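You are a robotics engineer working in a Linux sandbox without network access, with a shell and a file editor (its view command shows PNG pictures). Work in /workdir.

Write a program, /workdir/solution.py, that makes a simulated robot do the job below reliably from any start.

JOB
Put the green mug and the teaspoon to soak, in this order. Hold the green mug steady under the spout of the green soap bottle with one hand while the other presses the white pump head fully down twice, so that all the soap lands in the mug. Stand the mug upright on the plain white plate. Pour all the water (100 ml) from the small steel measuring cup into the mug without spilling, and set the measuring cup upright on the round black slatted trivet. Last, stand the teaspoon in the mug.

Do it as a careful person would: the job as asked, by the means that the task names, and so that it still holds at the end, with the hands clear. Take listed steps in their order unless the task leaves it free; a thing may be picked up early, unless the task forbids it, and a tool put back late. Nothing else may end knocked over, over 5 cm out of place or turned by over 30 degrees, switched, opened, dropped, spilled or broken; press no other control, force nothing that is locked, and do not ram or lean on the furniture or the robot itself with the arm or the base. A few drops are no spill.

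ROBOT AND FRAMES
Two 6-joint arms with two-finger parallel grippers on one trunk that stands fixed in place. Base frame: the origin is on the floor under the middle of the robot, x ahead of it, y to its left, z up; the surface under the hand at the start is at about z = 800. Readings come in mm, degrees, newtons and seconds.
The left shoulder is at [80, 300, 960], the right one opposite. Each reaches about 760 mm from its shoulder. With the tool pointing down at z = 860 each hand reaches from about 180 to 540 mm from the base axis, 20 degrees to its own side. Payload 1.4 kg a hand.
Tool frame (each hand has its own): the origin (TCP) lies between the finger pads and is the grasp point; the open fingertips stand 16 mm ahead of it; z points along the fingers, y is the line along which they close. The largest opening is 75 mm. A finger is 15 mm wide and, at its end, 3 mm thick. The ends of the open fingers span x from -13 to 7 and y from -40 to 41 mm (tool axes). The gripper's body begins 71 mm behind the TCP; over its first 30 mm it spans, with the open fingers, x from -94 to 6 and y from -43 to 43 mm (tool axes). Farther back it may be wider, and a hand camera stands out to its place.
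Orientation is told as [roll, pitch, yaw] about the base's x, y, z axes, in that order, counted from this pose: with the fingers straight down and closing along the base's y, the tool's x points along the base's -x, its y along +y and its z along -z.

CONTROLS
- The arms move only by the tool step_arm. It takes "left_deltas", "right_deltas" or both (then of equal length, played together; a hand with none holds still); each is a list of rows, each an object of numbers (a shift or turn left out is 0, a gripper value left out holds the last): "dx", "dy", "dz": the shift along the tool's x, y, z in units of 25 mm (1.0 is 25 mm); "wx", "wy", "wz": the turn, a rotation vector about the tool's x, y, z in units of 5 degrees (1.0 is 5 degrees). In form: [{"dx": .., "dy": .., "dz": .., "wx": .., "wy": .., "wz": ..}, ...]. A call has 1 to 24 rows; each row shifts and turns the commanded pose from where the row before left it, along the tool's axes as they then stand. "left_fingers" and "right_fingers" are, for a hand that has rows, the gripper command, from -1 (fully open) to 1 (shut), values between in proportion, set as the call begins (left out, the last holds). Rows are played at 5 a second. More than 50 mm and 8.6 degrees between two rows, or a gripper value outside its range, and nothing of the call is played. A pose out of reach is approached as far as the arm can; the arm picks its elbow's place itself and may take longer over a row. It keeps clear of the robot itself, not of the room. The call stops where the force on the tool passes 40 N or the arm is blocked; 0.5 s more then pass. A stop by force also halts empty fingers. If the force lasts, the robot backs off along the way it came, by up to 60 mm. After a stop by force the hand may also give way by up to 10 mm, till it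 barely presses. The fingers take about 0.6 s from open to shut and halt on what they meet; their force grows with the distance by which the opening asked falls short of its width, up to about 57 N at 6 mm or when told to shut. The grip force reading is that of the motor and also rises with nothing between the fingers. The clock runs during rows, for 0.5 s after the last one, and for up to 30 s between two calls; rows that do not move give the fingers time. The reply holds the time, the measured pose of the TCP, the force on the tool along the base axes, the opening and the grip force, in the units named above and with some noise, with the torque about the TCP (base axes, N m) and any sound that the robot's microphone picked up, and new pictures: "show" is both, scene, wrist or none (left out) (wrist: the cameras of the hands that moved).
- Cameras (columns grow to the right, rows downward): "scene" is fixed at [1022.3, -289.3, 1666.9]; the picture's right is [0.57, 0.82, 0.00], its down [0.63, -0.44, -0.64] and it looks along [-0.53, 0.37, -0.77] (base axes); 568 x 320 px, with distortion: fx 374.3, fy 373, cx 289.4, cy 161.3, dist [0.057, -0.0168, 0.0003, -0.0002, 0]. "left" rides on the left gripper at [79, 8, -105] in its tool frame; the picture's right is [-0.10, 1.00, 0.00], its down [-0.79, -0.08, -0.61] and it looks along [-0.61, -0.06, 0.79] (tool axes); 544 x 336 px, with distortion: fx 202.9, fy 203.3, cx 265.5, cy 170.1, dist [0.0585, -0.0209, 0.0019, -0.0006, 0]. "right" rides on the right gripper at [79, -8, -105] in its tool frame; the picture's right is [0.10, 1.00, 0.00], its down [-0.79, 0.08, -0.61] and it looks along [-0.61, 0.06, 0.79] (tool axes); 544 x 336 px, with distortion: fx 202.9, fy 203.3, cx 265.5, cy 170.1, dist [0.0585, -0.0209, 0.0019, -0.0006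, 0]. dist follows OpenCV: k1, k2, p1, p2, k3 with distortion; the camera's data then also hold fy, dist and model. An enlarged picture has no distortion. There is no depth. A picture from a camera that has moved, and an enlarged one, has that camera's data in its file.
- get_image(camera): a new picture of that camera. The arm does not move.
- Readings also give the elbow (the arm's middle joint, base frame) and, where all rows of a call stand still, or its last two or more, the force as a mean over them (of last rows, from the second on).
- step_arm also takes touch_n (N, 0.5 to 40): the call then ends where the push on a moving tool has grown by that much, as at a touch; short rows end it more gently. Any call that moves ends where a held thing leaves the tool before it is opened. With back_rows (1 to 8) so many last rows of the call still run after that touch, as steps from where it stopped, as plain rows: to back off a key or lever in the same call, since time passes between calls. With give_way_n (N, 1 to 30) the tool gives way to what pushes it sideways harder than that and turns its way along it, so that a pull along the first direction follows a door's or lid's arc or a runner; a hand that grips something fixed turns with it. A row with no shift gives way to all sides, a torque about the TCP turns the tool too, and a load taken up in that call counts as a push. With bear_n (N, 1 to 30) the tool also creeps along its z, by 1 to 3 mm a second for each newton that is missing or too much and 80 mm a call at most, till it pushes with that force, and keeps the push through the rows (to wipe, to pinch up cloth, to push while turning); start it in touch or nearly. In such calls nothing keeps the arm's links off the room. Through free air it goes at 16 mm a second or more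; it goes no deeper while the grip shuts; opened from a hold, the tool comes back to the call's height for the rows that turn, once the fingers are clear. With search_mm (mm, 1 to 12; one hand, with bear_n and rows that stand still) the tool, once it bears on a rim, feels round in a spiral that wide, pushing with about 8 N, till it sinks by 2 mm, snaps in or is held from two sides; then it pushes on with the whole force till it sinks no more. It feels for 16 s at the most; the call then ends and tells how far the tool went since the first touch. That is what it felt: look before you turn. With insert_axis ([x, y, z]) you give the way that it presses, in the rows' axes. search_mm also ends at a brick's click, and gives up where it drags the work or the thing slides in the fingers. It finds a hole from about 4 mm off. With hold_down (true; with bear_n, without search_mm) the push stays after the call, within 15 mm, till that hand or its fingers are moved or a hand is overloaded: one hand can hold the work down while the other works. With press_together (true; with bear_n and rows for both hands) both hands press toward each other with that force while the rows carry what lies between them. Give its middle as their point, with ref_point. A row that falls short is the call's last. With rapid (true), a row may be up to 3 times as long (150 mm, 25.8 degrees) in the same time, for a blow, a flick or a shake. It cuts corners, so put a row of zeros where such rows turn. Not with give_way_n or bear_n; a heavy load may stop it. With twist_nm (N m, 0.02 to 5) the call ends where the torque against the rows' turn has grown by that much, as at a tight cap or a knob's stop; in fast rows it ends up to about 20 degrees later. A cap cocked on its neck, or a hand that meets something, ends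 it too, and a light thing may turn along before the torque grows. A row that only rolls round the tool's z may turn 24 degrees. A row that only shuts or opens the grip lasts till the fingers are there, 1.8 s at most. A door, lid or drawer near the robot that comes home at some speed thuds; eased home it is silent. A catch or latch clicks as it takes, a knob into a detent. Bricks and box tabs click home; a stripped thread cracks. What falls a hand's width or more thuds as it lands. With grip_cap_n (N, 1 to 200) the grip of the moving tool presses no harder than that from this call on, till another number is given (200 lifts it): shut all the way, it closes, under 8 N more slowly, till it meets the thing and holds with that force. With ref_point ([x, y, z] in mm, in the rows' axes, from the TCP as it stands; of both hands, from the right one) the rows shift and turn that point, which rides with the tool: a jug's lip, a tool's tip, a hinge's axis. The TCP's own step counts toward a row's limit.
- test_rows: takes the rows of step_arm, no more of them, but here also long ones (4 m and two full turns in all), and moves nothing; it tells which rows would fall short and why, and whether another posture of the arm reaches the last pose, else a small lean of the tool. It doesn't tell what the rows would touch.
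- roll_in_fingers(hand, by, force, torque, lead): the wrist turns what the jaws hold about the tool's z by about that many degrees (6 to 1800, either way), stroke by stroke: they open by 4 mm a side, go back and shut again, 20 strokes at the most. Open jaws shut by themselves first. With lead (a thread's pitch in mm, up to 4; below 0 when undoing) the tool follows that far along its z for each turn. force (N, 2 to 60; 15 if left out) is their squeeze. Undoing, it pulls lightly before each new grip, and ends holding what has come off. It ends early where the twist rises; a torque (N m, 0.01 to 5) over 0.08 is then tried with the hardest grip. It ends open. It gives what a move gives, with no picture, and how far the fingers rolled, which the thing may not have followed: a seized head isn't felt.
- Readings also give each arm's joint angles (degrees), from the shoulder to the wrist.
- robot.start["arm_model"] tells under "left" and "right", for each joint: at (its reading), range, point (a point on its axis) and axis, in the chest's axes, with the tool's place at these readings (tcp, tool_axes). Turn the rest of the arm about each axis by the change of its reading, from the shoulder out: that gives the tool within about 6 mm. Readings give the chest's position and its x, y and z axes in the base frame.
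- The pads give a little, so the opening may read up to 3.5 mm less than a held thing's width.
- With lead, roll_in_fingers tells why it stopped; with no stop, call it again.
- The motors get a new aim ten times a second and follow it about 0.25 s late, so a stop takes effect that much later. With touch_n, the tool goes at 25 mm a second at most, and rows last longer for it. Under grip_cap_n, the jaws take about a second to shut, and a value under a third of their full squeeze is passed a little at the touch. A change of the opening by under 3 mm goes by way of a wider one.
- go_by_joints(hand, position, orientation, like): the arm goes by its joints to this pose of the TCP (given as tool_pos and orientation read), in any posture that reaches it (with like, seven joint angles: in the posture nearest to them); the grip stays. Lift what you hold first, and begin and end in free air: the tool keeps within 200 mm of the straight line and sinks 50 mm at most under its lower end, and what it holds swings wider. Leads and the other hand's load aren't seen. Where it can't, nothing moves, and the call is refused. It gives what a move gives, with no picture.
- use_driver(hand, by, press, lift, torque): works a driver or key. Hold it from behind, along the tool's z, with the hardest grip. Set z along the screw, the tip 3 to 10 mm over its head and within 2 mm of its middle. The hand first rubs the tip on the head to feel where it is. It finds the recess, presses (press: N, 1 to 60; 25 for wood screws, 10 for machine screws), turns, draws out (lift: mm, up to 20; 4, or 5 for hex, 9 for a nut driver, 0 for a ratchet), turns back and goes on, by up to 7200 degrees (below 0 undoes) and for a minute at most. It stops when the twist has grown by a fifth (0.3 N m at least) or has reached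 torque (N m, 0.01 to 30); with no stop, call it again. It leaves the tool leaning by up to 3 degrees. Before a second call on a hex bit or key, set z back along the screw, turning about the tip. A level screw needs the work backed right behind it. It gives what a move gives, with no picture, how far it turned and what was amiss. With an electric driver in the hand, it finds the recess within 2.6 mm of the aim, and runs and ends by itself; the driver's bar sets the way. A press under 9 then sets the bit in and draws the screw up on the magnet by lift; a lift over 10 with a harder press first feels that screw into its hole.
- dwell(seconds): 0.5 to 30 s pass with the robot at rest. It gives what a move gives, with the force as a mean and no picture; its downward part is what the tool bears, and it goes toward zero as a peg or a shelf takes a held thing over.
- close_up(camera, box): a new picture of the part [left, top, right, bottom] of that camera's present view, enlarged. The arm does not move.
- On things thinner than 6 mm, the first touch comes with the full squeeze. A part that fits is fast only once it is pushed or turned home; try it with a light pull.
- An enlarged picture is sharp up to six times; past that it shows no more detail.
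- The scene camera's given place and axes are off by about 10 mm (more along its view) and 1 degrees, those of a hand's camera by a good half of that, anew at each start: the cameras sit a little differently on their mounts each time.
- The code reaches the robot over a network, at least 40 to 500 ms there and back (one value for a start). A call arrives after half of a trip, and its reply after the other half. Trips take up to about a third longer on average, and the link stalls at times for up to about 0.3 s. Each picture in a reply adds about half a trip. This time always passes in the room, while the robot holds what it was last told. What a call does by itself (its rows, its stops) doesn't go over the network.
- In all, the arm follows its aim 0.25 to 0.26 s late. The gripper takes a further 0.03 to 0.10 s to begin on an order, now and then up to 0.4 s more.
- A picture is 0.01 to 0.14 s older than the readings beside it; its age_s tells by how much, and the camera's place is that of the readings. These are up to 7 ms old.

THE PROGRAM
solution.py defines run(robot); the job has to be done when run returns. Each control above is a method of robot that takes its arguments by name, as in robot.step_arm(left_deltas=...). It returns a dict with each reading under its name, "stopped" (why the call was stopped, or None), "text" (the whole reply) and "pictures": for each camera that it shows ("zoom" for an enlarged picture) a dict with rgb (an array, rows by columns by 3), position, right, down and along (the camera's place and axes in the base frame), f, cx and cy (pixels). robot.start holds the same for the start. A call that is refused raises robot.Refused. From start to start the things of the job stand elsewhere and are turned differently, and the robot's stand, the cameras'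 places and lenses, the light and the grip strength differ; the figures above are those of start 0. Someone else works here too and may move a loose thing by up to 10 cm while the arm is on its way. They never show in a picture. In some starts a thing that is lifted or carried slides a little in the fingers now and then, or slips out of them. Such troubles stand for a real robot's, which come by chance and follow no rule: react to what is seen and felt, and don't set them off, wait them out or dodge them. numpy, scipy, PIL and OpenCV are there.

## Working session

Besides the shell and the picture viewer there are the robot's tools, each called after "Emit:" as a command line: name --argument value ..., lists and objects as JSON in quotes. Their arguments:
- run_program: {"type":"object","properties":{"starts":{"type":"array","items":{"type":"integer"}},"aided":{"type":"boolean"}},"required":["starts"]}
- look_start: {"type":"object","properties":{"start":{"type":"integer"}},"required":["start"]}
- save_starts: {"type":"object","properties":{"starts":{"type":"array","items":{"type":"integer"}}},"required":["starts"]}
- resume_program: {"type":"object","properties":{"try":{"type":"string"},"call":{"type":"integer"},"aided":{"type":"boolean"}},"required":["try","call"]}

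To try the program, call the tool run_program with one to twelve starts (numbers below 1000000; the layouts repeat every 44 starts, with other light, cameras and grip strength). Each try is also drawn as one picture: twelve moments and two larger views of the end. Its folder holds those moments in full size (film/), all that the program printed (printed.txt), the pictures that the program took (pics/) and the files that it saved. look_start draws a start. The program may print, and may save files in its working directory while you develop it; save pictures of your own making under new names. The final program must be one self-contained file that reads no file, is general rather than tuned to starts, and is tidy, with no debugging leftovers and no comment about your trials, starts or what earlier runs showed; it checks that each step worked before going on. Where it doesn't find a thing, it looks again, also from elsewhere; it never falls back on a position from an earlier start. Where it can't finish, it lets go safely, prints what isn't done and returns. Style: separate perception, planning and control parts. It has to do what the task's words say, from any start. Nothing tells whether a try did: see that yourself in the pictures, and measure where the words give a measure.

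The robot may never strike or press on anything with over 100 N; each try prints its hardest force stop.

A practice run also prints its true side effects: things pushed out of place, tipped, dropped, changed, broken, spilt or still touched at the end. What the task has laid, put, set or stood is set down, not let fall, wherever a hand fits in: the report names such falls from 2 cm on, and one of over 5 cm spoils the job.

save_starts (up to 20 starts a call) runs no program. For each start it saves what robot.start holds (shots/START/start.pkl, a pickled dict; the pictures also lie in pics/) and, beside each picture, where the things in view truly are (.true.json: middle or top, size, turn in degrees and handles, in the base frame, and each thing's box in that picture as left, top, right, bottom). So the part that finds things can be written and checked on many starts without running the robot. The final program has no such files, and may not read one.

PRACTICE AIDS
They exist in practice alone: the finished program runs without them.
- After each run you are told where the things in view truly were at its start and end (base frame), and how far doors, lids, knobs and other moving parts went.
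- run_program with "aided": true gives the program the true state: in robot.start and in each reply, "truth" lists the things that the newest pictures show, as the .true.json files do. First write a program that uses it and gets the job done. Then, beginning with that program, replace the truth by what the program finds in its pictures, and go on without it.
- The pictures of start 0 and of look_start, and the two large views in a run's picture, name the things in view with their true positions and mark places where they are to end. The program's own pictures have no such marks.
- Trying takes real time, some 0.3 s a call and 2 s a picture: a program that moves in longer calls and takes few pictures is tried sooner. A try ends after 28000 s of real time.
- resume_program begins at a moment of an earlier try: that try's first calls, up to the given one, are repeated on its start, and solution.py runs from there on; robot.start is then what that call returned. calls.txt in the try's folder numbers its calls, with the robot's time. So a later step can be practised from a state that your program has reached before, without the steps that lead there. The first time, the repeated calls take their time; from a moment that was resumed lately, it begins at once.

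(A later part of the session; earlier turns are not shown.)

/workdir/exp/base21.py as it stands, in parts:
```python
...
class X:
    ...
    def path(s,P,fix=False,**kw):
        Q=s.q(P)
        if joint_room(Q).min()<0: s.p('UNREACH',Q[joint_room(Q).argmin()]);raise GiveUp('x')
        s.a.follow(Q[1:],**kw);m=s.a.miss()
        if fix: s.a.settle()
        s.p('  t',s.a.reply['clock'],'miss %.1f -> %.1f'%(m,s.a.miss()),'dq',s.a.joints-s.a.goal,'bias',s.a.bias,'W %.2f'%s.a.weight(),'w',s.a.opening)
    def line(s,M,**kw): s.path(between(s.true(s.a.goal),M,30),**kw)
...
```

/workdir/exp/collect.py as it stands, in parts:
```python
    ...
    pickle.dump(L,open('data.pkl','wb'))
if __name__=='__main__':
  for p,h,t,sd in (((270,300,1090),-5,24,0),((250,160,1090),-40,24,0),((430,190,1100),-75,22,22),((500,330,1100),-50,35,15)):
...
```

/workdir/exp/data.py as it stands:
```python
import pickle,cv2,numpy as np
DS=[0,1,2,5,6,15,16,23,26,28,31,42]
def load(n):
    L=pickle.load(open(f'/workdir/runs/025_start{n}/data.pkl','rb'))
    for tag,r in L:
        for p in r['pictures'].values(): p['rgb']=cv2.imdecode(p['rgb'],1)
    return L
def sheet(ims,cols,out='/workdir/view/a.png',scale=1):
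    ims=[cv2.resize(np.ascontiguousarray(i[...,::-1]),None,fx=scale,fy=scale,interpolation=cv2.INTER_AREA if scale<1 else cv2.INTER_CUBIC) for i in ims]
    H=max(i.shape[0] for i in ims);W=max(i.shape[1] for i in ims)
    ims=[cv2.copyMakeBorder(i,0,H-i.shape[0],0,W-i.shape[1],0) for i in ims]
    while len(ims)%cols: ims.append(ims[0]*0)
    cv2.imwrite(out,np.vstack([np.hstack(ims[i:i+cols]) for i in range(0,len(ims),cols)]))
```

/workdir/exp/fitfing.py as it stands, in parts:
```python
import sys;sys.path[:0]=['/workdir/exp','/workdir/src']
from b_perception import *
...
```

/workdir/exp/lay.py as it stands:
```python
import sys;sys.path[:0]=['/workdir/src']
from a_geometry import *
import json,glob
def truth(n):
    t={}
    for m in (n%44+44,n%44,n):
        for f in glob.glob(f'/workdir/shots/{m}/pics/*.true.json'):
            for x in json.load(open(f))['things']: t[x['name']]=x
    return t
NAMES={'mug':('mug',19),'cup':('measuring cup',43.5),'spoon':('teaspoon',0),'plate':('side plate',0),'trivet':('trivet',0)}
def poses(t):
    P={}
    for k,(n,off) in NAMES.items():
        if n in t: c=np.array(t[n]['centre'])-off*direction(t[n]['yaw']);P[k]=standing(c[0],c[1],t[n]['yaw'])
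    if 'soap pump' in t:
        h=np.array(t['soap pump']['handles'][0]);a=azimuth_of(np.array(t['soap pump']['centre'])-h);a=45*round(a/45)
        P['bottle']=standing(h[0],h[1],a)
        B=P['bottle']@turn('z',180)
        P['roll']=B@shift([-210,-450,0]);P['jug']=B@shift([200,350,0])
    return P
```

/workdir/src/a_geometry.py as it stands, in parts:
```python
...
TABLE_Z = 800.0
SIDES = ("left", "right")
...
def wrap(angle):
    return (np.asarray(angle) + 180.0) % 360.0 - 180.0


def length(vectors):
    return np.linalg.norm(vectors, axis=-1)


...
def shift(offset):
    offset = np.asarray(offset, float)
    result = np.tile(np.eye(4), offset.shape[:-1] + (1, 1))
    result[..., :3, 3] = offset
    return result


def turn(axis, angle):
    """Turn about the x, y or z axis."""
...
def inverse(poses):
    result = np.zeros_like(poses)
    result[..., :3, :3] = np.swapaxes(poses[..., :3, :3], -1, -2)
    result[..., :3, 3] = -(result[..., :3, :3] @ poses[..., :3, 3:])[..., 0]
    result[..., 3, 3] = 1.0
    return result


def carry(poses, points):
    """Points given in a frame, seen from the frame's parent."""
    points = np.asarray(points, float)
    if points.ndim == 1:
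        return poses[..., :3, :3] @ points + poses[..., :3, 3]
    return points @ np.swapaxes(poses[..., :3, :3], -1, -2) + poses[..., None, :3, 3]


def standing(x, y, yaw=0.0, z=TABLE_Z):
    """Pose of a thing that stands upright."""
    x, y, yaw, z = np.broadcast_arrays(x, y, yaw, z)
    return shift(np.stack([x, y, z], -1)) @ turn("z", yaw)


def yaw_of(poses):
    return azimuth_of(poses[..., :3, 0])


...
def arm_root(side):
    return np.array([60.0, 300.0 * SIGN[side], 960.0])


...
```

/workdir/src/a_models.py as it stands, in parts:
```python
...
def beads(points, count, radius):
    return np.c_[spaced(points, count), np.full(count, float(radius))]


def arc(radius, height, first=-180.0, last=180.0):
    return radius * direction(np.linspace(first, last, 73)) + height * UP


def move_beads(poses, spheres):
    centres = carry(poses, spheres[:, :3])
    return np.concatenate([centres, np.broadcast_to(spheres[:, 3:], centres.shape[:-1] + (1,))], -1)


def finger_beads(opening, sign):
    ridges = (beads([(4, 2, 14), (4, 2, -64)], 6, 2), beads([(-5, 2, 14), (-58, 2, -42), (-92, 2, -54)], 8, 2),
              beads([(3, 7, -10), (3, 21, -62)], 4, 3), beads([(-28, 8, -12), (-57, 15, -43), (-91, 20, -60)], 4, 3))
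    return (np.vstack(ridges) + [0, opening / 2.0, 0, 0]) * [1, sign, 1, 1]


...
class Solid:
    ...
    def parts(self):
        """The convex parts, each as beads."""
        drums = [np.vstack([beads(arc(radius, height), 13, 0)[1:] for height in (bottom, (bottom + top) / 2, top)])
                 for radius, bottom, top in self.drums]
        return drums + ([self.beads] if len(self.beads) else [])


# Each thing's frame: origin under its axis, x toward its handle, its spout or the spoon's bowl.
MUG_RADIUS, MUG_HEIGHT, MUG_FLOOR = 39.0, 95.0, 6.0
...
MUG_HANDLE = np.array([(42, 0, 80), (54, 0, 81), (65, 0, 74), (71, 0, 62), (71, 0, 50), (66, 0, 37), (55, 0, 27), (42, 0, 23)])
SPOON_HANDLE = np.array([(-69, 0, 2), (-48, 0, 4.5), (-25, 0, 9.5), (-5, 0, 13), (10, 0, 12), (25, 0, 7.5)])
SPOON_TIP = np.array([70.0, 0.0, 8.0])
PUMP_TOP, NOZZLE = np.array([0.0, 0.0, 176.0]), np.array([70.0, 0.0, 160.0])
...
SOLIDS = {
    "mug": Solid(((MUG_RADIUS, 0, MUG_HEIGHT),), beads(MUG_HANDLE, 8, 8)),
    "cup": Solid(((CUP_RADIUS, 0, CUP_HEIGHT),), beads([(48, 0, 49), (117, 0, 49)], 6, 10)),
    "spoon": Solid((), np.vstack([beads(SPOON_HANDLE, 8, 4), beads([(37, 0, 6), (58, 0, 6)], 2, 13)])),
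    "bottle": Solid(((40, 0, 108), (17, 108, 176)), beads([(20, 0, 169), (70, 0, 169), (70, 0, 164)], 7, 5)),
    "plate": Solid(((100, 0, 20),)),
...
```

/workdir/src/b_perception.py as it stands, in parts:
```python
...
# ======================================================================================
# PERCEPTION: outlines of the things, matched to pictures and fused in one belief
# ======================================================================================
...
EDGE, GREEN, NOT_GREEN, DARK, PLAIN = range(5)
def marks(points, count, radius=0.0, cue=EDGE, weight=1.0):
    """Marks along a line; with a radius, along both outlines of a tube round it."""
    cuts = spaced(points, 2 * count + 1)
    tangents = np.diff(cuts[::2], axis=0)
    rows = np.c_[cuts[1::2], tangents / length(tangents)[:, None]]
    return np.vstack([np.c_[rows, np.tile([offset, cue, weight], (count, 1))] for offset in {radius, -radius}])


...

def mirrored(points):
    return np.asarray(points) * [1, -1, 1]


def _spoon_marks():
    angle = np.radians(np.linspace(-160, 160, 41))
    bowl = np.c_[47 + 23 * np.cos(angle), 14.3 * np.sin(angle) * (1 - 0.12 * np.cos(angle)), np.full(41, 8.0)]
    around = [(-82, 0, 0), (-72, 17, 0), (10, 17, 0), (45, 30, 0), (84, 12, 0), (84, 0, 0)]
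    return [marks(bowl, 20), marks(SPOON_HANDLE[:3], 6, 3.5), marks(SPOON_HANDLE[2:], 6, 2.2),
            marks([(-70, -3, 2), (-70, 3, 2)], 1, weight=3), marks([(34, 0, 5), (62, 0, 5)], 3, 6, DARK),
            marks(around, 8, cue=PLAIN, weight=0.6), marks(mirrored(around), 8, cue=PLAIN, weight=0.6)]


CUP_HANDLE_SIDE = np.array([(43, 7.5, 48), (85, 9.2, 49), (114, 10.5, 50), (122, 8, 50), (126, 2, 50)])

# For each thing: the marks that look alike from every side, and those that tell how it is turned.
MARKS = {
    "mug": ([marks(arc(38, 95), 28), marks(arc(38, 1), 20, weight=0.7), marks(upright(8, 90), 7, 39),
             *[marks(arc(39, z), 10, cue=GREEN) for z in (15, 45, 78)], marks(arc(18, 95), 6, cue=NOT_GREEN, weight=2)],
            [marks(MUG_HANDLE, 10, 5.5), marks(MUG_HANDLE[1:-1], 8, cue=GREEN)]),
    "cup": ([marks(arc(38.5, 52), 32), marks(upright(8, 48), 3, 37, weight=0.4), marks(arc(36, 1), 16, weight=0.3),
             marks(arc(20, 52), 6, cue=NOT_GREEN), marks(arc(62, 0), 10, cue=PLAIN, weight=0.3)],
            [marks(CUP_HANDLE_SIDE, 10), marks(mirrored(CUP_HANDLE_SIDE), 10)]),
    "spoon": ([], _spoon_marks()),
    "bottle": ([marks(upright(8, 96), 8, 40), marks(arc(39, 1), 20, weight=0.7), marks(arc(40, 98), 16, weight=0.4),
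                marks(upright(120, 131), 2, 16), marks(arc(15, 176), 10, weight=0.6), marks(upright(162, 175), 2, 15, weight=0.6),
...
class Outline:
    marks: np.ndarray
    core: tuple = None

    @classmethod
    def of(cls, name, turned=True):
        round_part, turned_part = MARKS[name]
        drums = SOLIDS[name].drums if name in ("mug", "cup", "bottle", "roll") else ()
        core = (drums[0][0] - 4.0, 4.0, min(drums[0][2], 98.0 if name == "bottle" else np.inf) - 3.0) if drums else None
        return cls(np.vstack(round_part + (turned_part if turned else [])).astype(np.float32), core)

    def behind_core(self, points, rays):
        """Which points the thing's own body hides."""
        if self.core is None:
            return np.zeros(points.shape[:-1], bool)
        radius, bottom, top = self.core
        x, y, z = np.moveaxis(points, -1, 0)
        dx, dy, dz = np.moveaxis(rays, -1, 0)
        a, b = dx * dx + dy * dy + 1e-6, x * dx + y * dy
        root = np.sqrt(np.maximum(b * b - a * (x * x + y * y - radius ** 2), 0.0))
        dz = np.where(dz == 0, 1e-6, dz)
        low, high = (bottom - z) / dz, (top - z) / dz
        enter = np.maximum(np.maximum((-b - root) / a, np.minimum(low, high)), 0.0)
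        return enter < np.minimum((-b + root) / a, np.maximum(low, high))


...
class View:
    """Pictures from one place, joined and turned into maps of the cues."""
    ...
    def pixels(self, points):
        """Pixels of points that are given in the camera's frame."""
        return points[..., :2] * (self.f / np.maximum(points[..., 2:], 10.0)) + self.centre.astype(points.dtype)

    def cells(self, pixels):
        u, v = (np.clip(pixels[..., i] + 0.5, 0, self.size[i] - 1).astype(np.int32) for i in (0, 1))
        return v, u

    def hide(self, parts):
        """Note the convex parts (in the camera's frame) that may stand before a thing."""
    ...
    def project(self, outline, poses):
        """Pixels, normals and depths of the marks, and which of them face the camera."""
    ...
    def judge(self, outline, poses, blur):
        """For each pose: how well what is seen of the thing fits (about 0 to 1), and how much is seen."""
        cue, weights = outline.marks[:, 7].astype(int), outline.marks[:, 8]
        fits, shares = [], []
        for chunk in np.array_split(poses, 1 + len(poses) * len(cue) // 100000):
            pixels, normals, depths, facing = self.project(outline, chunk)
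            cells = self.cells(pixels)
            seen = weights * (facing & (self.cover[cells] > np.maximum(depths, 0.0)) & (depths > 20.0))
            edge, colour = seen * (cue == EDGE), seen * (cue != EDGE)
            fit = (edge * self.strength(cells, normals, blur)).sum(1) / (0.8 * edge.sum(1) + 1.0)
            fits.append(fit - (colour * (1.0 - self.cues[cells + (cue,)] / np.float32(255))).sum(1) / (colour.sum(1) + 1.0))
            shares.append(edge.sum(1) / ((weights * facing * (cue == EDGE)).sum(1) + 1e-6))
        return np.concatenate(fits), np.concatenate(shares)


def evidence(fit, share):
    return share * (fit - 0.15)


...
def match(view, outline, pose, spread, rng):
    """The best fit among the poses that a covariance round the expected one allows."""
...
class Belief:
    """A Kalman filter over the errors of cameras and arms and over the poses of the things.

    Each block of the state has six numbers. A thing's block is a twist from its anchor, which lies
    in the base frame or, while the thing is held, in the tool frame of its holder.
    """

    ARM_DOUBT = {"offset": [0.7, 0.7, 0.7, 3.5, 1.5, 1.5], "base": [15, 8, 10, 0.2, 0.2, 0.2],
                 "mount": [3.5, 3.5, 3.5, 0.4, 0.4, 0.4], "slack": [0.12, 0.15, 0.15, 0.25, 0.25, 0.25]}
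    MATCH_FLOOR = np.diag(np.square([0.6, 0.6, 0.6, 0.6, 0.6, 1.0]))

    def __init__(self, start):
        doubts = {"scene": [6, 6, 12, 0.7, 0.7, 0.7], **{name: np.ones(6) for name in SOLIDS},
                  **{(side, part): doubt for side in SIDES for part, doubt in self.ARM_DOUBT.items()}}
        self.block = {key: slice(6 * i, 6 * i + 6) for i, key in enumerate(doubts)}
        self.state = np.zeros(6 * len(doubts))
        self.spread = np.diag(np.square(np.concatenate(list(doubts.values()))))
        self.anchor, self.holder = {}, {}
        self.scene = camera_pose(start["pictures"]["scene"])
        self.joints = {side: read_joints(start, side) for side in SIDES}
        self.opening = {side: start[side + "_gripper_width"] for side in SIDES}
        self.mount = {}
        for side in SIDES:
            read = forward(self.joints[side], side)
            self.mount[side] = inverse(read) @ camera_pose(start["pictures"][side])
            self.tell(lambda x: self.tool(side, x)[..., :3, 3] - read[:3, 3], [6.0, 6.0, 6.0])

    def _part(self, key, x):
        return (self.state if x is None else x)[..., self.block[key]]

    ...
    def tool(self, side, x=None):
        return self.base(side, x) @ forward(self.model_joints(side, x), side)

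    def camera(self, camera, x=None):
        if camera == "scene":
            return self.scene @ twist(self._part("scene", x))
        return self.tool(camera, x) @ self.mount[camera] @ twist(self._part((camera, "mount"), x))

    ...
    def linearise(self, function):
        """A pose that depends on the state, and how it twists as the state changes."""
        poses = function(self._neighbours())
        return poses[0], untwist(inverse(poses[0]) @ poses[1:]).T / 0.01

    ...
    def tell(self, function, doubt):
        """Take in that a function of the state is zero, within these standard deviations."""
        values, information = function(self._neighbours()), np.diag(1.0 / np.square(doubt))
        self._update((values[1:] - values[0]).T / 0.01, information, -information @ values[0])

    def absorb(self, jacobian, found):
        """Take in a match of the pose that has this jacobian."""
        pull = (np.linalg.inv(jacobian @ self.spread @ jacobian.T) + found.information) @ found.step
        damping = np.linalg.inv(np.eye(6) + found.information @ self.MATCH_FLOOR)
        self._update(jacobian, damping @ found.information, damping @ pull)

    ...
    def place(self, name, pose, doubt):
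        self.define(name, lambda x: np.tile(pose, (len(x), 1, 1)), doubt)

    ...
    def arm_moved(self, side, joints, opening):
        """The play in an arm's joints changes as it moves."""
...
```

```bash
cd /workdir && python3 - <<'E'
import re
s=open('src/a_models.py').read()
s=s.replace('''    ridges = (beads([(4, 2, 14), (4, 2, -64)], 6, 2), beads([(-5, 2, 14), (-58, 2, -42), (-92, 2, -54)], 8, 2),
              beads([(3, 7, -10), (3, 21, -62)], 4, 3), beads([(-28, 8, -12), (-57, 15, -43), (-91, 20, -60)], 4, 3))''',
'''    ridges = (beads([(4, 2, 14), (4, 2, -64)], 6, 2), beads([(-5, 2, 14), (-58, 4, -42), (-92, 4, -54)], 8, 2),
              beads([(3, 5, -12), (3, 22, -54), (3, 22, -64)], 5, 3), beads([(-28, 8, -12), (-57, 16, -43), (-91, 21, -60)], 4, 3))''')
s=s.replace("# Each thing's frame: origin under its axis, x toward its handle, its spout or the spoon's bowl.","# Each thing's frame: origin under its axis (the spoon's: under its bowl), x toward its handle or spout.")
s=s.replace("SPOON_HANDLE = np.array([(-69, 0, 2), (-48, 0, 4.5), (-25, 0, 9.5), (-5, 0, 13), (10, 0, 12), (25, 0, 7.5)])","SPOON_HANDLE = np.array([(22, 0, 7.5), (37, 0, 12), (52, 0, 13), (72, 0, 9.5), (95, 0, 4.5), (116, 0, 2)])")
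s=s.replace("SPOON_TIP = np.array([70.0, 0.0, 8.0])","SPOON_TIP = np.array([-23.0, 0.0, 8.0])")
s=s.replace("beads([(37, 0, 6), (58, 0, 6)], 2, 13)","beads([(-10, 0, 6), (10, 0, 6)], 2, 13)")
open('src/a_models.py','w').write(s)
s=open('src/b_perception.py').read()
a=s.index('def _spoon_marks');b=s.index('CUP_HANDLE_SIDE =')
s=s[:a]+s[b:]
s=s.replace('''(122, 8, 50), (126, 2, 50)])
''','''(122, 8, 50), (126, 2, 50)])
SPOON_BOWL_SIDE = np.array([(-23, 0, 8), (-21, 5, 8), (-14, 10.5, 8), (-4, 13.7, 8), (5, 14.3, 8), (13, 12.5, 8), (21, 5, 8)])
SPOON_SURROUND = np.array([(-37, 0, 0), (-35, 14, 0), (0, 30, 0), (37, 17, 0), (119, 17, 0), (129, 0, 0)])
''')
s=s.replace('''    "spoon": ([], _spoon_marks()),
''','''    "spoon": ([marks(arc(6, 6), 5, cue=DARK), marks(arc(40, 0), 8, cue=PLAIN, weight=0.6)],
              [*both_sides(SPOON_BOWL_SIDE, 10), marks(SPOON_HANDLE[:4], 6, 2.2), marks(SPOON_HANDLE[3:], 6, 3.5),
               marks([(117, -3, 2), (117, 3, 2)], 1, weight=3), *both_sides(SPOON_SURROUND, 7, cue=PLAIN, weight=0.4)]),
''')
s=s.replace("[marks(CUP_HANDLE_SIDE, 10), marks(mirrored(CUP_HANDLE_SIDE), 10)]","both_sides(CUP_HANDLE_SIDE, 10)")
s=s.replace('''def mirrored(points):
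    return np.asarray(points) * [1, -1, 1]
''','''def both_sides(points, count, **options):
    return [marks(np.asarray(points) * [1, sign, 1], count, **options) for sign in (1, -1)]
''')
s=s.replace('''    def behind_core(self''','''    @classmethod
    def of_fingers(cls, opening):
        outer = np.array([(6, 3.1, 12), (6, 5, 0), (6, 8.4, -15), (6, 14.9, -30), (6, 21.2, -45), (6, 24.2, -54)])
        inner = np.array([(-7, 0.2, 14), (-20, 0.7, 2), (-35, 1.8, -14), (-48, 2.6, -29)])
        apart = [0, opening / 2.0, 0]
        return cls(np.vstack(both_sides(outer + apart, 12) + both_sides(inner + apart, 9)).astype(np.float32))

    def behind_core(self''')
s=s.replace('"mount": [3.5, 3.5, 3.5, 0.4, 0.4, 0.4]','"mount": [4.5, 4.5, 4.5, 0.5, 0.5, 0.5]')
s=s.replace('''            shares.append(edge.sum(1) / ((weights * facing * (cue == EDGE)).sum(1) + 1e-6))''','''            shares.append(seen.sum(1) / ((weights * facing).sum(1) + 1e-6))''')
s+='''

def peaks(spots, merit, apart, count):
    """The best spots that lie some way from each other."""
    order, chosen = np.argsort(-merit), []
    while len(order) and len(chosen) < count:
        chosen.append(order[0])
        order = order[length(spots[order] - spots[order[0]]) > apart]
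    return chosen


def work_area(step):
    """A grid over the part of the table that the arms can reach."""
    spots = np.stack(np.meshgrid(np.arange(130.0, 900.0, step), np.arange(-900.0, 900.0, step)), -1).reshape(-1, 2)
    return spots[np.min([length(spots - arm_root(side)[:2]) for side in SIDES], axis=0) < 880.0]


class Sight:
    """Finds things in views and keeps the belief up to date."""

    FIT = {"mug": 0.4, "cup": 0.35, "spoon": 0.3, "bottle": 0.35, "plate": 0.25, "trivet": 0.45, "roll": 0.3, "jug": 0.3}
    ON_TABLE = np.array([1.0, 1.0, 0.03, 0.03, 0.03, 1.0])

    def __init__(self, belief):
        self.belief, self.rng = belief, np.random.default_rng(0)

    def _match(self, view, outline, function):
        pose, jacobian = self.belief.linearise(function)
        spread = jacobian @ self.belief.spread @ jacobian.T + 1e-6 * np.eye(6)
        return match(view, outline, pose, spread, self.rng), jacobian

    def _hide_others(self, view, name):
        eye = inverse(self.belief.camera(view.camera))
        under = ("plate", "trivet") + (("mug",) if name == "spoon" and name in self.belief.holder else ())
        view.hide([move_beads(eye, part) for part in self.belief.parts((name,) + under)])
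        return eye

    def see_fingers(self, view):
        """Learn how a hand's camera sits on its mount from the fingers in its picture."""
        belief, side = self.belief, view.camera
        view.hide([])
        found, jacobian = self._match(view, Outline.of_fingers(belief.opening[side]),
                                      lambda x: inverse(belief.camera(side, x)) @ belief.tool(side, x))
        if found.fit > 0.6:
            belief.absorb(jacobian, found)
        return found.fit > 0.6

    def see(self, view, name):
        """Look for a thing where it is believed to be: True, False, or None if the view can't tell."""
        belief, outline = self.belief, Outline.of(name)
        eye = self._hide_others(view, name)
        if view.judge(outline, (eye @ belief.pose(name))[None], 1.5)[1][0] < 0.3:
            return None
        found, jacobian = self._match(view, outline, lambda x: inverse(belief.camera(view.camera, x)) @ belief.pose(name, x))
        self.last = found  # dev-only
        if found.share < 0.4:
            return None
        if found.fit < self.FIT[name] or found.surprise > 25.0:
            return False
        belief.absorb(jacobian, found)
        return True

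    def see_all(self, view, names=SOLIDS):
        """Look for the known things, the most telling ones first."""
        order = ("mug", "bottle", "trivet", "cup", "plate", "spoon", "roll", "jug")
        return {name: self.see(view, name) for name in order if name in names and name in self.belief.anchor}

    def candidates(self, view, name, spots, height=TABLE_Z):
        """Poses at which a thing may stand in this view, with their matches, the best first."""
        eye = self._hide_others(view, name)
        for other in set(self.belief.anchor) - set(self.belief.holder) - {name}:
            if height == TABLE_Z and SOLIDS[other].drums:
                room = SOLIDS[other].drums[0][0] + (SOLIDS[name].drums[0][0] if SOLIDS[name].drums else 15.0)
                spots = spots[length(spots - self.belief.pose(other)[:2, 3]) > room - 12.0]
        poses = standing(*spots.T, z=height)
        blur = np.clip(3.0 * view.f / np.median(length(carry(eye, poses[:, :3, 3]))), 1.5, 5.0)
        fit, share = view.judge(Outline.of(name, turned=False), eye @ poses, blur)
        merit = np.where(share > 0.3, np.sqrt(share) * (fit + 0.5), -9.0)
        spots, outline = spots[peaks(spots, merit, *((7.0, 120) if name == "spoon" else (15.0, 20)))], Outline.of(name)
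        yaws = np.arange(0.0, 360.0, 4.0) if MARKS[name][1] else np.zeros(1)
        poses = standing(spots[:, :1], spots[:, 1:], yaws, height).reshape(-1, 4, 4)
        merit = evidence(*view.judge(outline, eye @ poses, blur))
        poses = poses[peaks(carry(poses, [60.0, 0, 0]), merit, 15.0, 6)]
        spread = np.diag(np.square([4.0, 4.0, 2.0 if view.camera == "scene" else 8.0, 1.0, 1.0, 3.0]))
        found = [(pose, match(view, outline, eye @ pose, spread, self.rng)) for pose in poses]
        return sorted(found, key=lambda pair: -evidence(pair[1].fit, pair[1].share))

    def find(self, view, name, spots, height=TABLE_Z):
        """Search these spots for a thing; if it is there, the belief has it from now on."""
        pose, found = self.candidates(view, name, spots, height)[0]
        self.last = found  # dev-only
        if found.fit < self.FIT[name] or found.share < 0.4:
            return False
        self.belief.place(name, pose, self.ON_TABLE * [40, 40, 10, 10, 10, 12])
        self.see(view, name)
        return True
'''
open('src/b_perception.py','w').write(s)
E
cat > exp/ptest.py <<'E'
import sys;sys.path[:0]=['/workdir/exp','/workdir/src']
from b_perception import *
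from data import *
from lay import truth,poses as tposes
import time
np.set_printoptions(precision=1,suppress=True,linewidth=200)
def TP(t):
    P=tposes(t)
    if 'spoon' in P: P['spoon']=P['spoon']@shift([47,0,0])@turn('z',180)
    return P
def draw(view,S,names=None,scale=1):
    im=cv2.resize(view.rgb,None,fx=scale,fy=scale,interpolation=cv2.INTER_CUBIC);B=S.belief
    for name in names or B.anchor:
        if name not in B.anchor: continue
        eye=S._hide_others(view,name);o=Outline.of(name);px,nr,dp,fc=view.project(o,(eye@B.pose(name))[None])
        seen=view.cover[view.cells(px[0])]>dp[0]
        for p,n,f,m,s,d in zip(px[0],nr[0],fc[0],o.marks,seen,dp[0]):
            if not f or d<20: continue
            p=(p+.5)*scale-.5;t=np.array([-n[1],n[0]])*1.5*scale
            if m[7]==0: cv2.line(im,tuple(np.int32((p-t)*16)),tuple(np.int32((p+t)*16)),(255,0,0) if s else (0,0,255),1,cv2.LINE_AA,4)
    return im
ORDER=('bottle','trivet','mug','roll','jug','plate','cup','spoon')
def sync(B,r):
    for s in SIDES: B.arm_moved(s,r['joints'][s],r['opening'][s])
def mosaic(n,L=None):
    L=L or load(n);B=Belief(L[0][1]);S=Sight(B);T=TP(truth(n))
    ok=[S.see_fingers(View(s,[L[0][1]['pictures'][s]])) for s in SIDES]
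    sync(B,L[-1][1]);v=View('scene',[r['pictures']['zoom'] for t,r in L if t=='tile']);out=[]
    for name in ORDER:
        c=S.candidates(v,name,work_area(6));f=S.find(v,name,c[0][0][None,:2,3]) if 0 else None
        pose,m=c[0];far=[x[1] for x in c if length(x[0][:2,3]-pose[:2,3])>25 or abs(wrap(yaw_of(x[0])-yaw_of(pose)))>15]
        e=length(pose[:2,3]-T[name][:2,3]);y=wrap(yaw_of(pose)-yaw_of(T[name])) if MARKS[name][1] else 0
        out.append('%s %.2f/%.2f(%s) %d,%d%s'%(name[:3],m.fit,m.share,'%.2f'%far[0].fit if far else '-',e,y,'!!' if e>60 or abs(y)>12 else ''))
        if m.fit>S.FIT[name] and m.share>.4: B.place(name,pose,S.ON_TABLE*[40,40,10,10,10,12]);S.see(v,name)
    print(n,' | '.join(out));return L,S,v,T
if __name__=='__main__':
    ims=[]
    for n in map(int,sys.argv[1:]):
        t=time.time();L,S,v,T=mosaic(n);ims.append(draw(v,S))
    print(time.time()-t);sheet(ims[:4],2,scale=.68)
E
python3 exp/ptest.py 0 2 5 6 15 23 26 28 31 42
```

```text
0 bot 0.42/1.00(0.38) 18,0 | tri 0.95/1.00(0.26) 19,0 | mug 0.53/0.95(0.46) 10,-1 | rol 0.73/1.00(0.10) 10,0 | jug 0.75/1.00(0.28) 10,0 | pla 0.91/1.00(0.44) 5,0 | cup 0.83/0.98(0.62) 5,-1 | spo 0.59/0.94(0.33) 14,5
2 bot 0.47/1.00(0.41) 18,3 | tri 0.86/1.00(0.15) 29,0 | mug 0.51/1.00(0.50) 18,-1 | rol 0.21/1.00(0.14) 1271,0!! | jug 0.82/1.00(0.32) 31,0 | pla 0.86/1.00(0.83) 40,0 | cup 0.87/0.99(0.70) 19,0 | spo 0.61/1.00(0.40) 15,-5
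5 bot 0.54/1.00(0.39) 12,0 | tri 0.94/1.00(0.93) 18,0 | mug 0.72/0.77(0.63) 14,-2 | rol 0.83/1.00(0.19) 0,0 | jug 0.81/1.00(0.56) 8,0 | pla 0.94/1.00(0.34) 6,0 | cup 0.78/1.00(0.56) 16,-1 | spo 0.26/1.00(0.23) 397,173!!
6 bot 0.49/1.00(0.42) 12,4 | tri 0.97/0.98(0.52) 1,0 | mug 0.69/1.00(0.67) 15,13!! | rol 0.87/1.00(0.25) 19,0 | jug 0.45/1.00(0.45) 528,0!! | pla 0.96/0.89(0.59) 21,0 | cup 0.79/1.00(0.61) 11,0 | spo 0.77/1.00(0.33) 19,2
15 bot 0.46/1.00(0.46) 18,-176!! | tri 0.86/0.68(0.55) 24,0 | mug 0.62/1.00(0.54) 15,-3 | rol 0.10/0.94(0.05) 746,0!! | jug 0.84/1.00(0.81) 26,0 | pla 0.74/1.00(0.09) 14,0 | cup 0.84/0.95(0.66) 12,-3 | spo 0.63/1.00(0.37) 15,-3
23 bot 0.37/1.00(0.27) 7,0 | tri 0.97/1.00(0.44) 15,0 | mug 0.69/1.00(0.65) 3,-1 | rol 0.86/1.00(0.25) 2,0 | jug 0.78/1.00(0.55) 17,0 | pla 0.95/1.00(0.65) 4,0 | cup 0.76/1.00(0.58) 3,3 | spo 0.70/1.00(0.24) 13,5
26 bot 0.61/1.00(0.56) 59,4 | tri 0.85/1.00(0.25) 55,0 | mug 0.46/0.52(0.56) 49,47!! | rol 0.75/1.00(0.10) 51,0 | jug 0.79/1.00(0.46) 62,0!! | pla 0.85/1.00(0.85) 48,0 | cup 0.77/1.00(0.67) 48,6 | spo 0.19/1.00(0.16) 312,-124!!
28 bot 0.35/1.00(0.33) 18,15!! | tri 0.91/0.90(0.25) 26,0 | mug 0.57/1.00(0.29) 15,3 | rol 0.11/1.00(0.09) 932,0!! | jug 0.75/1.00(0.74) 22,0 | pla 0.72/1.00(0.30) 15,0 | cup 0.63/1.00(0.55) 24,2 | spo 0.39/1.00(0.38) 877,161!!
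31 bot 0.40/1.00(0.28) 18,0 | tri 0.97/1.00(0.62) 31,0 | mug 0.57/1.00(0.56) 26,0 | rol 0.80/1.00(0.22) 24,0 | jug 0.54/1.00(0.44) 544,0!! | pla 0.93/1.00(0.25) 31,0 | cup 0.78/1.00(0.64) 22,-2 | spo 0.79/1.00(0.52) 20,-2
42 bot 0.55/1.00(0.46) 22,3 | tri 0.85/1.00(0.24) 23,0 | mug 0.74/0.73(0.71) 25,142!! | rol 0.11/1.00(0.08) 101,0!! | jug 0.80/1.00(0.35) 27,0 | pla 0.93/1.00(0.87) 11,0 | cup 0.86/0.99(0.82) 18,-1 | spo 0.40/0.98(0.23) 264,-140!!
16.81746816635132
```

```bash
cd /workdir && sed -i 's/"scene": \[6, 6, 12, 0.7, 0.7, 0.7\]/"scene": [10, 10, 16, 1, 1, 1]/' src/b_perception.py && cat > exp/calib.py <<'E'
from ptest import *
import pickle
# cameras calibrated against the true poses -> /tmp/cal.pkl : (n, camera, rgb, f, centre, eye, parts-by-name)
out=[]
for n in DS:
    L=load(n);B=Belief(L[0][1]);S=Sight(B);T=TP(truth(n))
    for s in SIDES: S.see_fingers(View(s,[L[0][1]['pictures'][s]]))
    for k in T:
        if n in(1,16) and k in('bottle',)+(('mug','plate') if n==16 else ()): continue
        B.place(k,T[k],[.4,.4,.05,.05,.05,.4])
    V=[(L[-1][1],View('scene',[r['pictures']['zoom'] for t,r in L if t=='tile']))]+[(r,View(c,[p])) for t,r in L[1:] for c,p in r['pictures'].items() if c in SIDES]
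    log=[]
    for ps in range(2):
        for r,v in V:
            sync(B,r);res={k:S.see(v,k) for k in ('trivet','mug','cup','plate','bottle','spoon') if k in B.anchor}
            if ps:
                log.append(''.join(k[0] if x else k[0].upper() if x is False else '' for k,x in res.items()))
                if sum(map(bool,res.values()))>=2:
                    eye=inverse(B.camera(v.camera));cov={}
                    for k in B.anchor: S._hide_others(v,k);cov[k]=cv2.imencode('.png',np.uint16(np.minimum(v.cover,65000)))[1]
                    out.append((n,v.camera,cv2.imencode('.png',v.rgb)[1],v.f,v.centre,{k:eye@T[k] for k in B.anchor},cov))
    print(n,' '.join(log));print('   ',*[np.r_[B._part((s,'offset'),None),B._part((s,'base'),None)[:3]] for s in SIDES])
pickle.dump(out,open('/tmp/cal.pkl','wb'))
E
cat > exp/show.py <<'E'
from ptest import *
import pickle
def cal():
    for n,c,rgb,f,ctr,P,cov in pickle.load(open('/tmp/cal.pkl','rb')):
        v=View(c,[dict(rgb=cv2.imdecode(rgb,1),f=f,cx=ctr[0],cy=ctr[1])]);yield n,v,P,cov
def setcover(v,cov,k):
    c=cv2.imdecode(cov[k],-1).astype(np.float32);v.cover=cv2.resize(c,v.size,interpolation=cv2.INTER_NEAREST)
def crop(v,k,P,centre,half,N=320,o=None):
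    c=carry(P,centre);u=v.pixels(c);s=N/2/(half*v.f/c[2]);o=o or Outline.of(k)
    im=cv2.warpAffine(v.rgb,np.array([[s,0,N/2-s*u[0]],[0,s,N/2-s*u[1]]]),(N,N),flags=cv2.INTER_CUBIC)
    px,nr,dp,fc=v.project(o,P[None])
    for p,n,f,m in zip((px[0]-u)*s+N/2,nr[0],fc[0],o.marks):
        t=np.array([-n[1],n[0]])*3
        if f and m[7]==0: cv2.line(im,tuple(np.int32((p-t)*16)),tuple(np.int32((p+t)*16)),(255,0,0),1,cv2.LINE_AA,4)
        elif f: cv2.circle(im,tuple(np.int32(p)),2,[0,(255,255,0),(255,0,255),(0,255,255),(0,0,255)][int(m[7])],-1)
    return s,im
BOX={'mug':([15,0,50],80),'cup':([42,0,35],100),'spoon':([47,0,5],80),'bottle':([10,0,95],110),'plate':([0,0,10],120),'trivet':([0,0,10],115)}
if __name__=='__main__':
    names=sys.argv[1:];R={k:{} for k in names}
    for n,v,P,cov in cal():
        for k in names:
            if k not in P: continue
            setcover(v,cov,k);fit,sh=v.judge(Outline.of(k),P[k][None],1.5)
            if sh[0]>.93: R[k].setdefault((n,v.camera=='scene'),[]).append(crop(v,k,P[k],*BOX[k]))
    ims=[]
    for k in names:
        for sc in (False,True): ims+=[x[1] for x in sorted([min(l,key=lambda x:x[0]) for key,l in R[k].items() if key[1]==sc],key=lambda x:x[0])[:6]]
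    sheet(ims,6)
E
cd exp; time python3 calib.py; python3 show.py mug bottle
```

```text
0 tmcpbs tmcpS tmcpS tmpbs tmcpbs tmpbs tmcb tcb  mcp tmcpb tmcpbs tmcpb tmcbS mcp tcbs
    [ 0.2 -0.  -0.4  0.2 -0.8 -1.8 -2.4 -0.6  1.7] [ 0.   0.2  0.   3.3 -1.5  2.4 12.   2.5 -1.9]
1 tmcps tcs tmcps tcs tmcPs tMP Tmcps ts t Tmcps tmCS tCs tcS TmcpS tp ts
    [ 0.3 -0.   0.4  1.1 -0.8 -0.3  4.1 -2.1  0.6] [ 0.1 -0.2  0.2  3.5 -0.4 -3.4 13.5 -1.5 -5. ]
2 tmcpbs tmcps tmcps tmcpb tmcPb tmpb tcpbs tmcbS tb tMcPS tmcpS tmcpbS mcpBS tmcpbS mpb tb
    [ 0.3  0.5 -1.1  5.3 -1.3  1.7 15.1  3.5 -3.3] [-0.4 -0.1 -0.3  0.9  2.   1.2  2.6 -3.  -3.1]
5 tmcpbs tmcbs tmcpbs tmcbs tmcPS tmpbs tmcpbs tms tb tmcpbs tmcbs tcs tmcbs tmbS pb tb
    [-0.2  0.1 -0.2  0.5  0.8 -0.1 -0.   1.   0.7] [ 0.6 -0.2  0.4  1.6 -1.6 -3.   6.5 -1.7 -2.6]
6 tmcpbs tMcpbs tmpbs mpb tmpbs tmpbs tcbs tbS t mpbS tmpbS tmpbS tmcpb tmcbs tmcpbS tcbs
    [-0.3  0.   0.2  0.5  1.8 -4.   0.6 -5.7 -0.4] [-0.5  0.2  0.   2.4  2.7  0.8  8.5 -5.7 -1.2]
15 tmcpbs tmcpbs tmcpbs tMpb tmpbs tmcpbs tmcS ts t mcps mpbs tMbs tmcbs tmcbs tmpS tbs
    [-0.1  0.2  0.2  3.2  0.7  4.8 12.3  3.1  0.1] [-0.4 -0.3  0.3  1.9  1.3  1.   5.2 -1.2 -0.3]
16 tcs tcs tcS tcs tcs ts tcs tS t TcS tCS tcs tcs tcS tS t
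    [ 0.3  0.1 -0.6  1.9 -1.8 -0.1  3.7  4.4 -2.2] [ 0.8  0.6  0.2 -0.8  0.7  0.   0.7 -8.4  9.6]
23 tmcpbs tmcpbS tmpb pB tmpb tmcpb tcbS tS  tmpbS tmcpb tpbS mcbS mcbS tmcpbS tcbS
    [  0.3  -0.2  -0.3  -2.4  -2.1   1.4 -12.6   3.8  -0.7] [ 0.2 -0.1 -0.1  4.1 -1.2 -0.7 13.1 -3.3 -2.2]
26 tMcpbs tMcpbs tMpbs tmpb tmpbs tmpbs tmcbS tbs  mcpbS mpbS tmcpbs tmcpbs tmcbs mpb tbs
    [  0.2  -0.7   0.   -4.7  -0.9  -2.1 -22.3  -1.5   3.6] [ 0.3 -0.2  0.2  5.4 -0.8 -0.4 21.1 -2.5 -4.2]
28 tmcpbs tMcpBs tMcps mcpbs tmcpbs mpb tMcs tmPbs b tMcPS tMcpBS tmcbS mcpBS tmcpbS pb tb
    [ 0.1 -0.1 -0.  -1.9 -0.2 -2.3 -9.1 -2.8  3.4] [ 0.2 -0.1 -0.1 -0.7 -0.4  0.4 -1.1 -0.5 -4.7]
31 tmcpbs tmcpbs tmpbs mpB tmpb tmpbs tmcS tBs t mpbs tmpbS tpb tmc tmcbs tmcpb tbs
    [-0.7  0.2 -0.2  0.5  2.2 -4.4  0.9 -5.1  1.3] [ 0.5 -0.2  0.2  3.9 -1.1  2.4 14.8  1.4 -2.8]
42 tmcpbs tMcPs tMcps tmcpb tmcPb tmcpb tmcB tMcs pb tmcPS tmcpS tmcBs tmcpBS tmcpb pb b
    [ 0.9  0.4  0.5 -1.8 -3.2 -0.5 -8.4  1.2  5.6] [ -0.1  -0.1   0.1  -2.8   1.9  -0.5 -10.1  -9.3   4. ]
real	1m22.682s
user	1m24.585s
sys	0m0.814s
```

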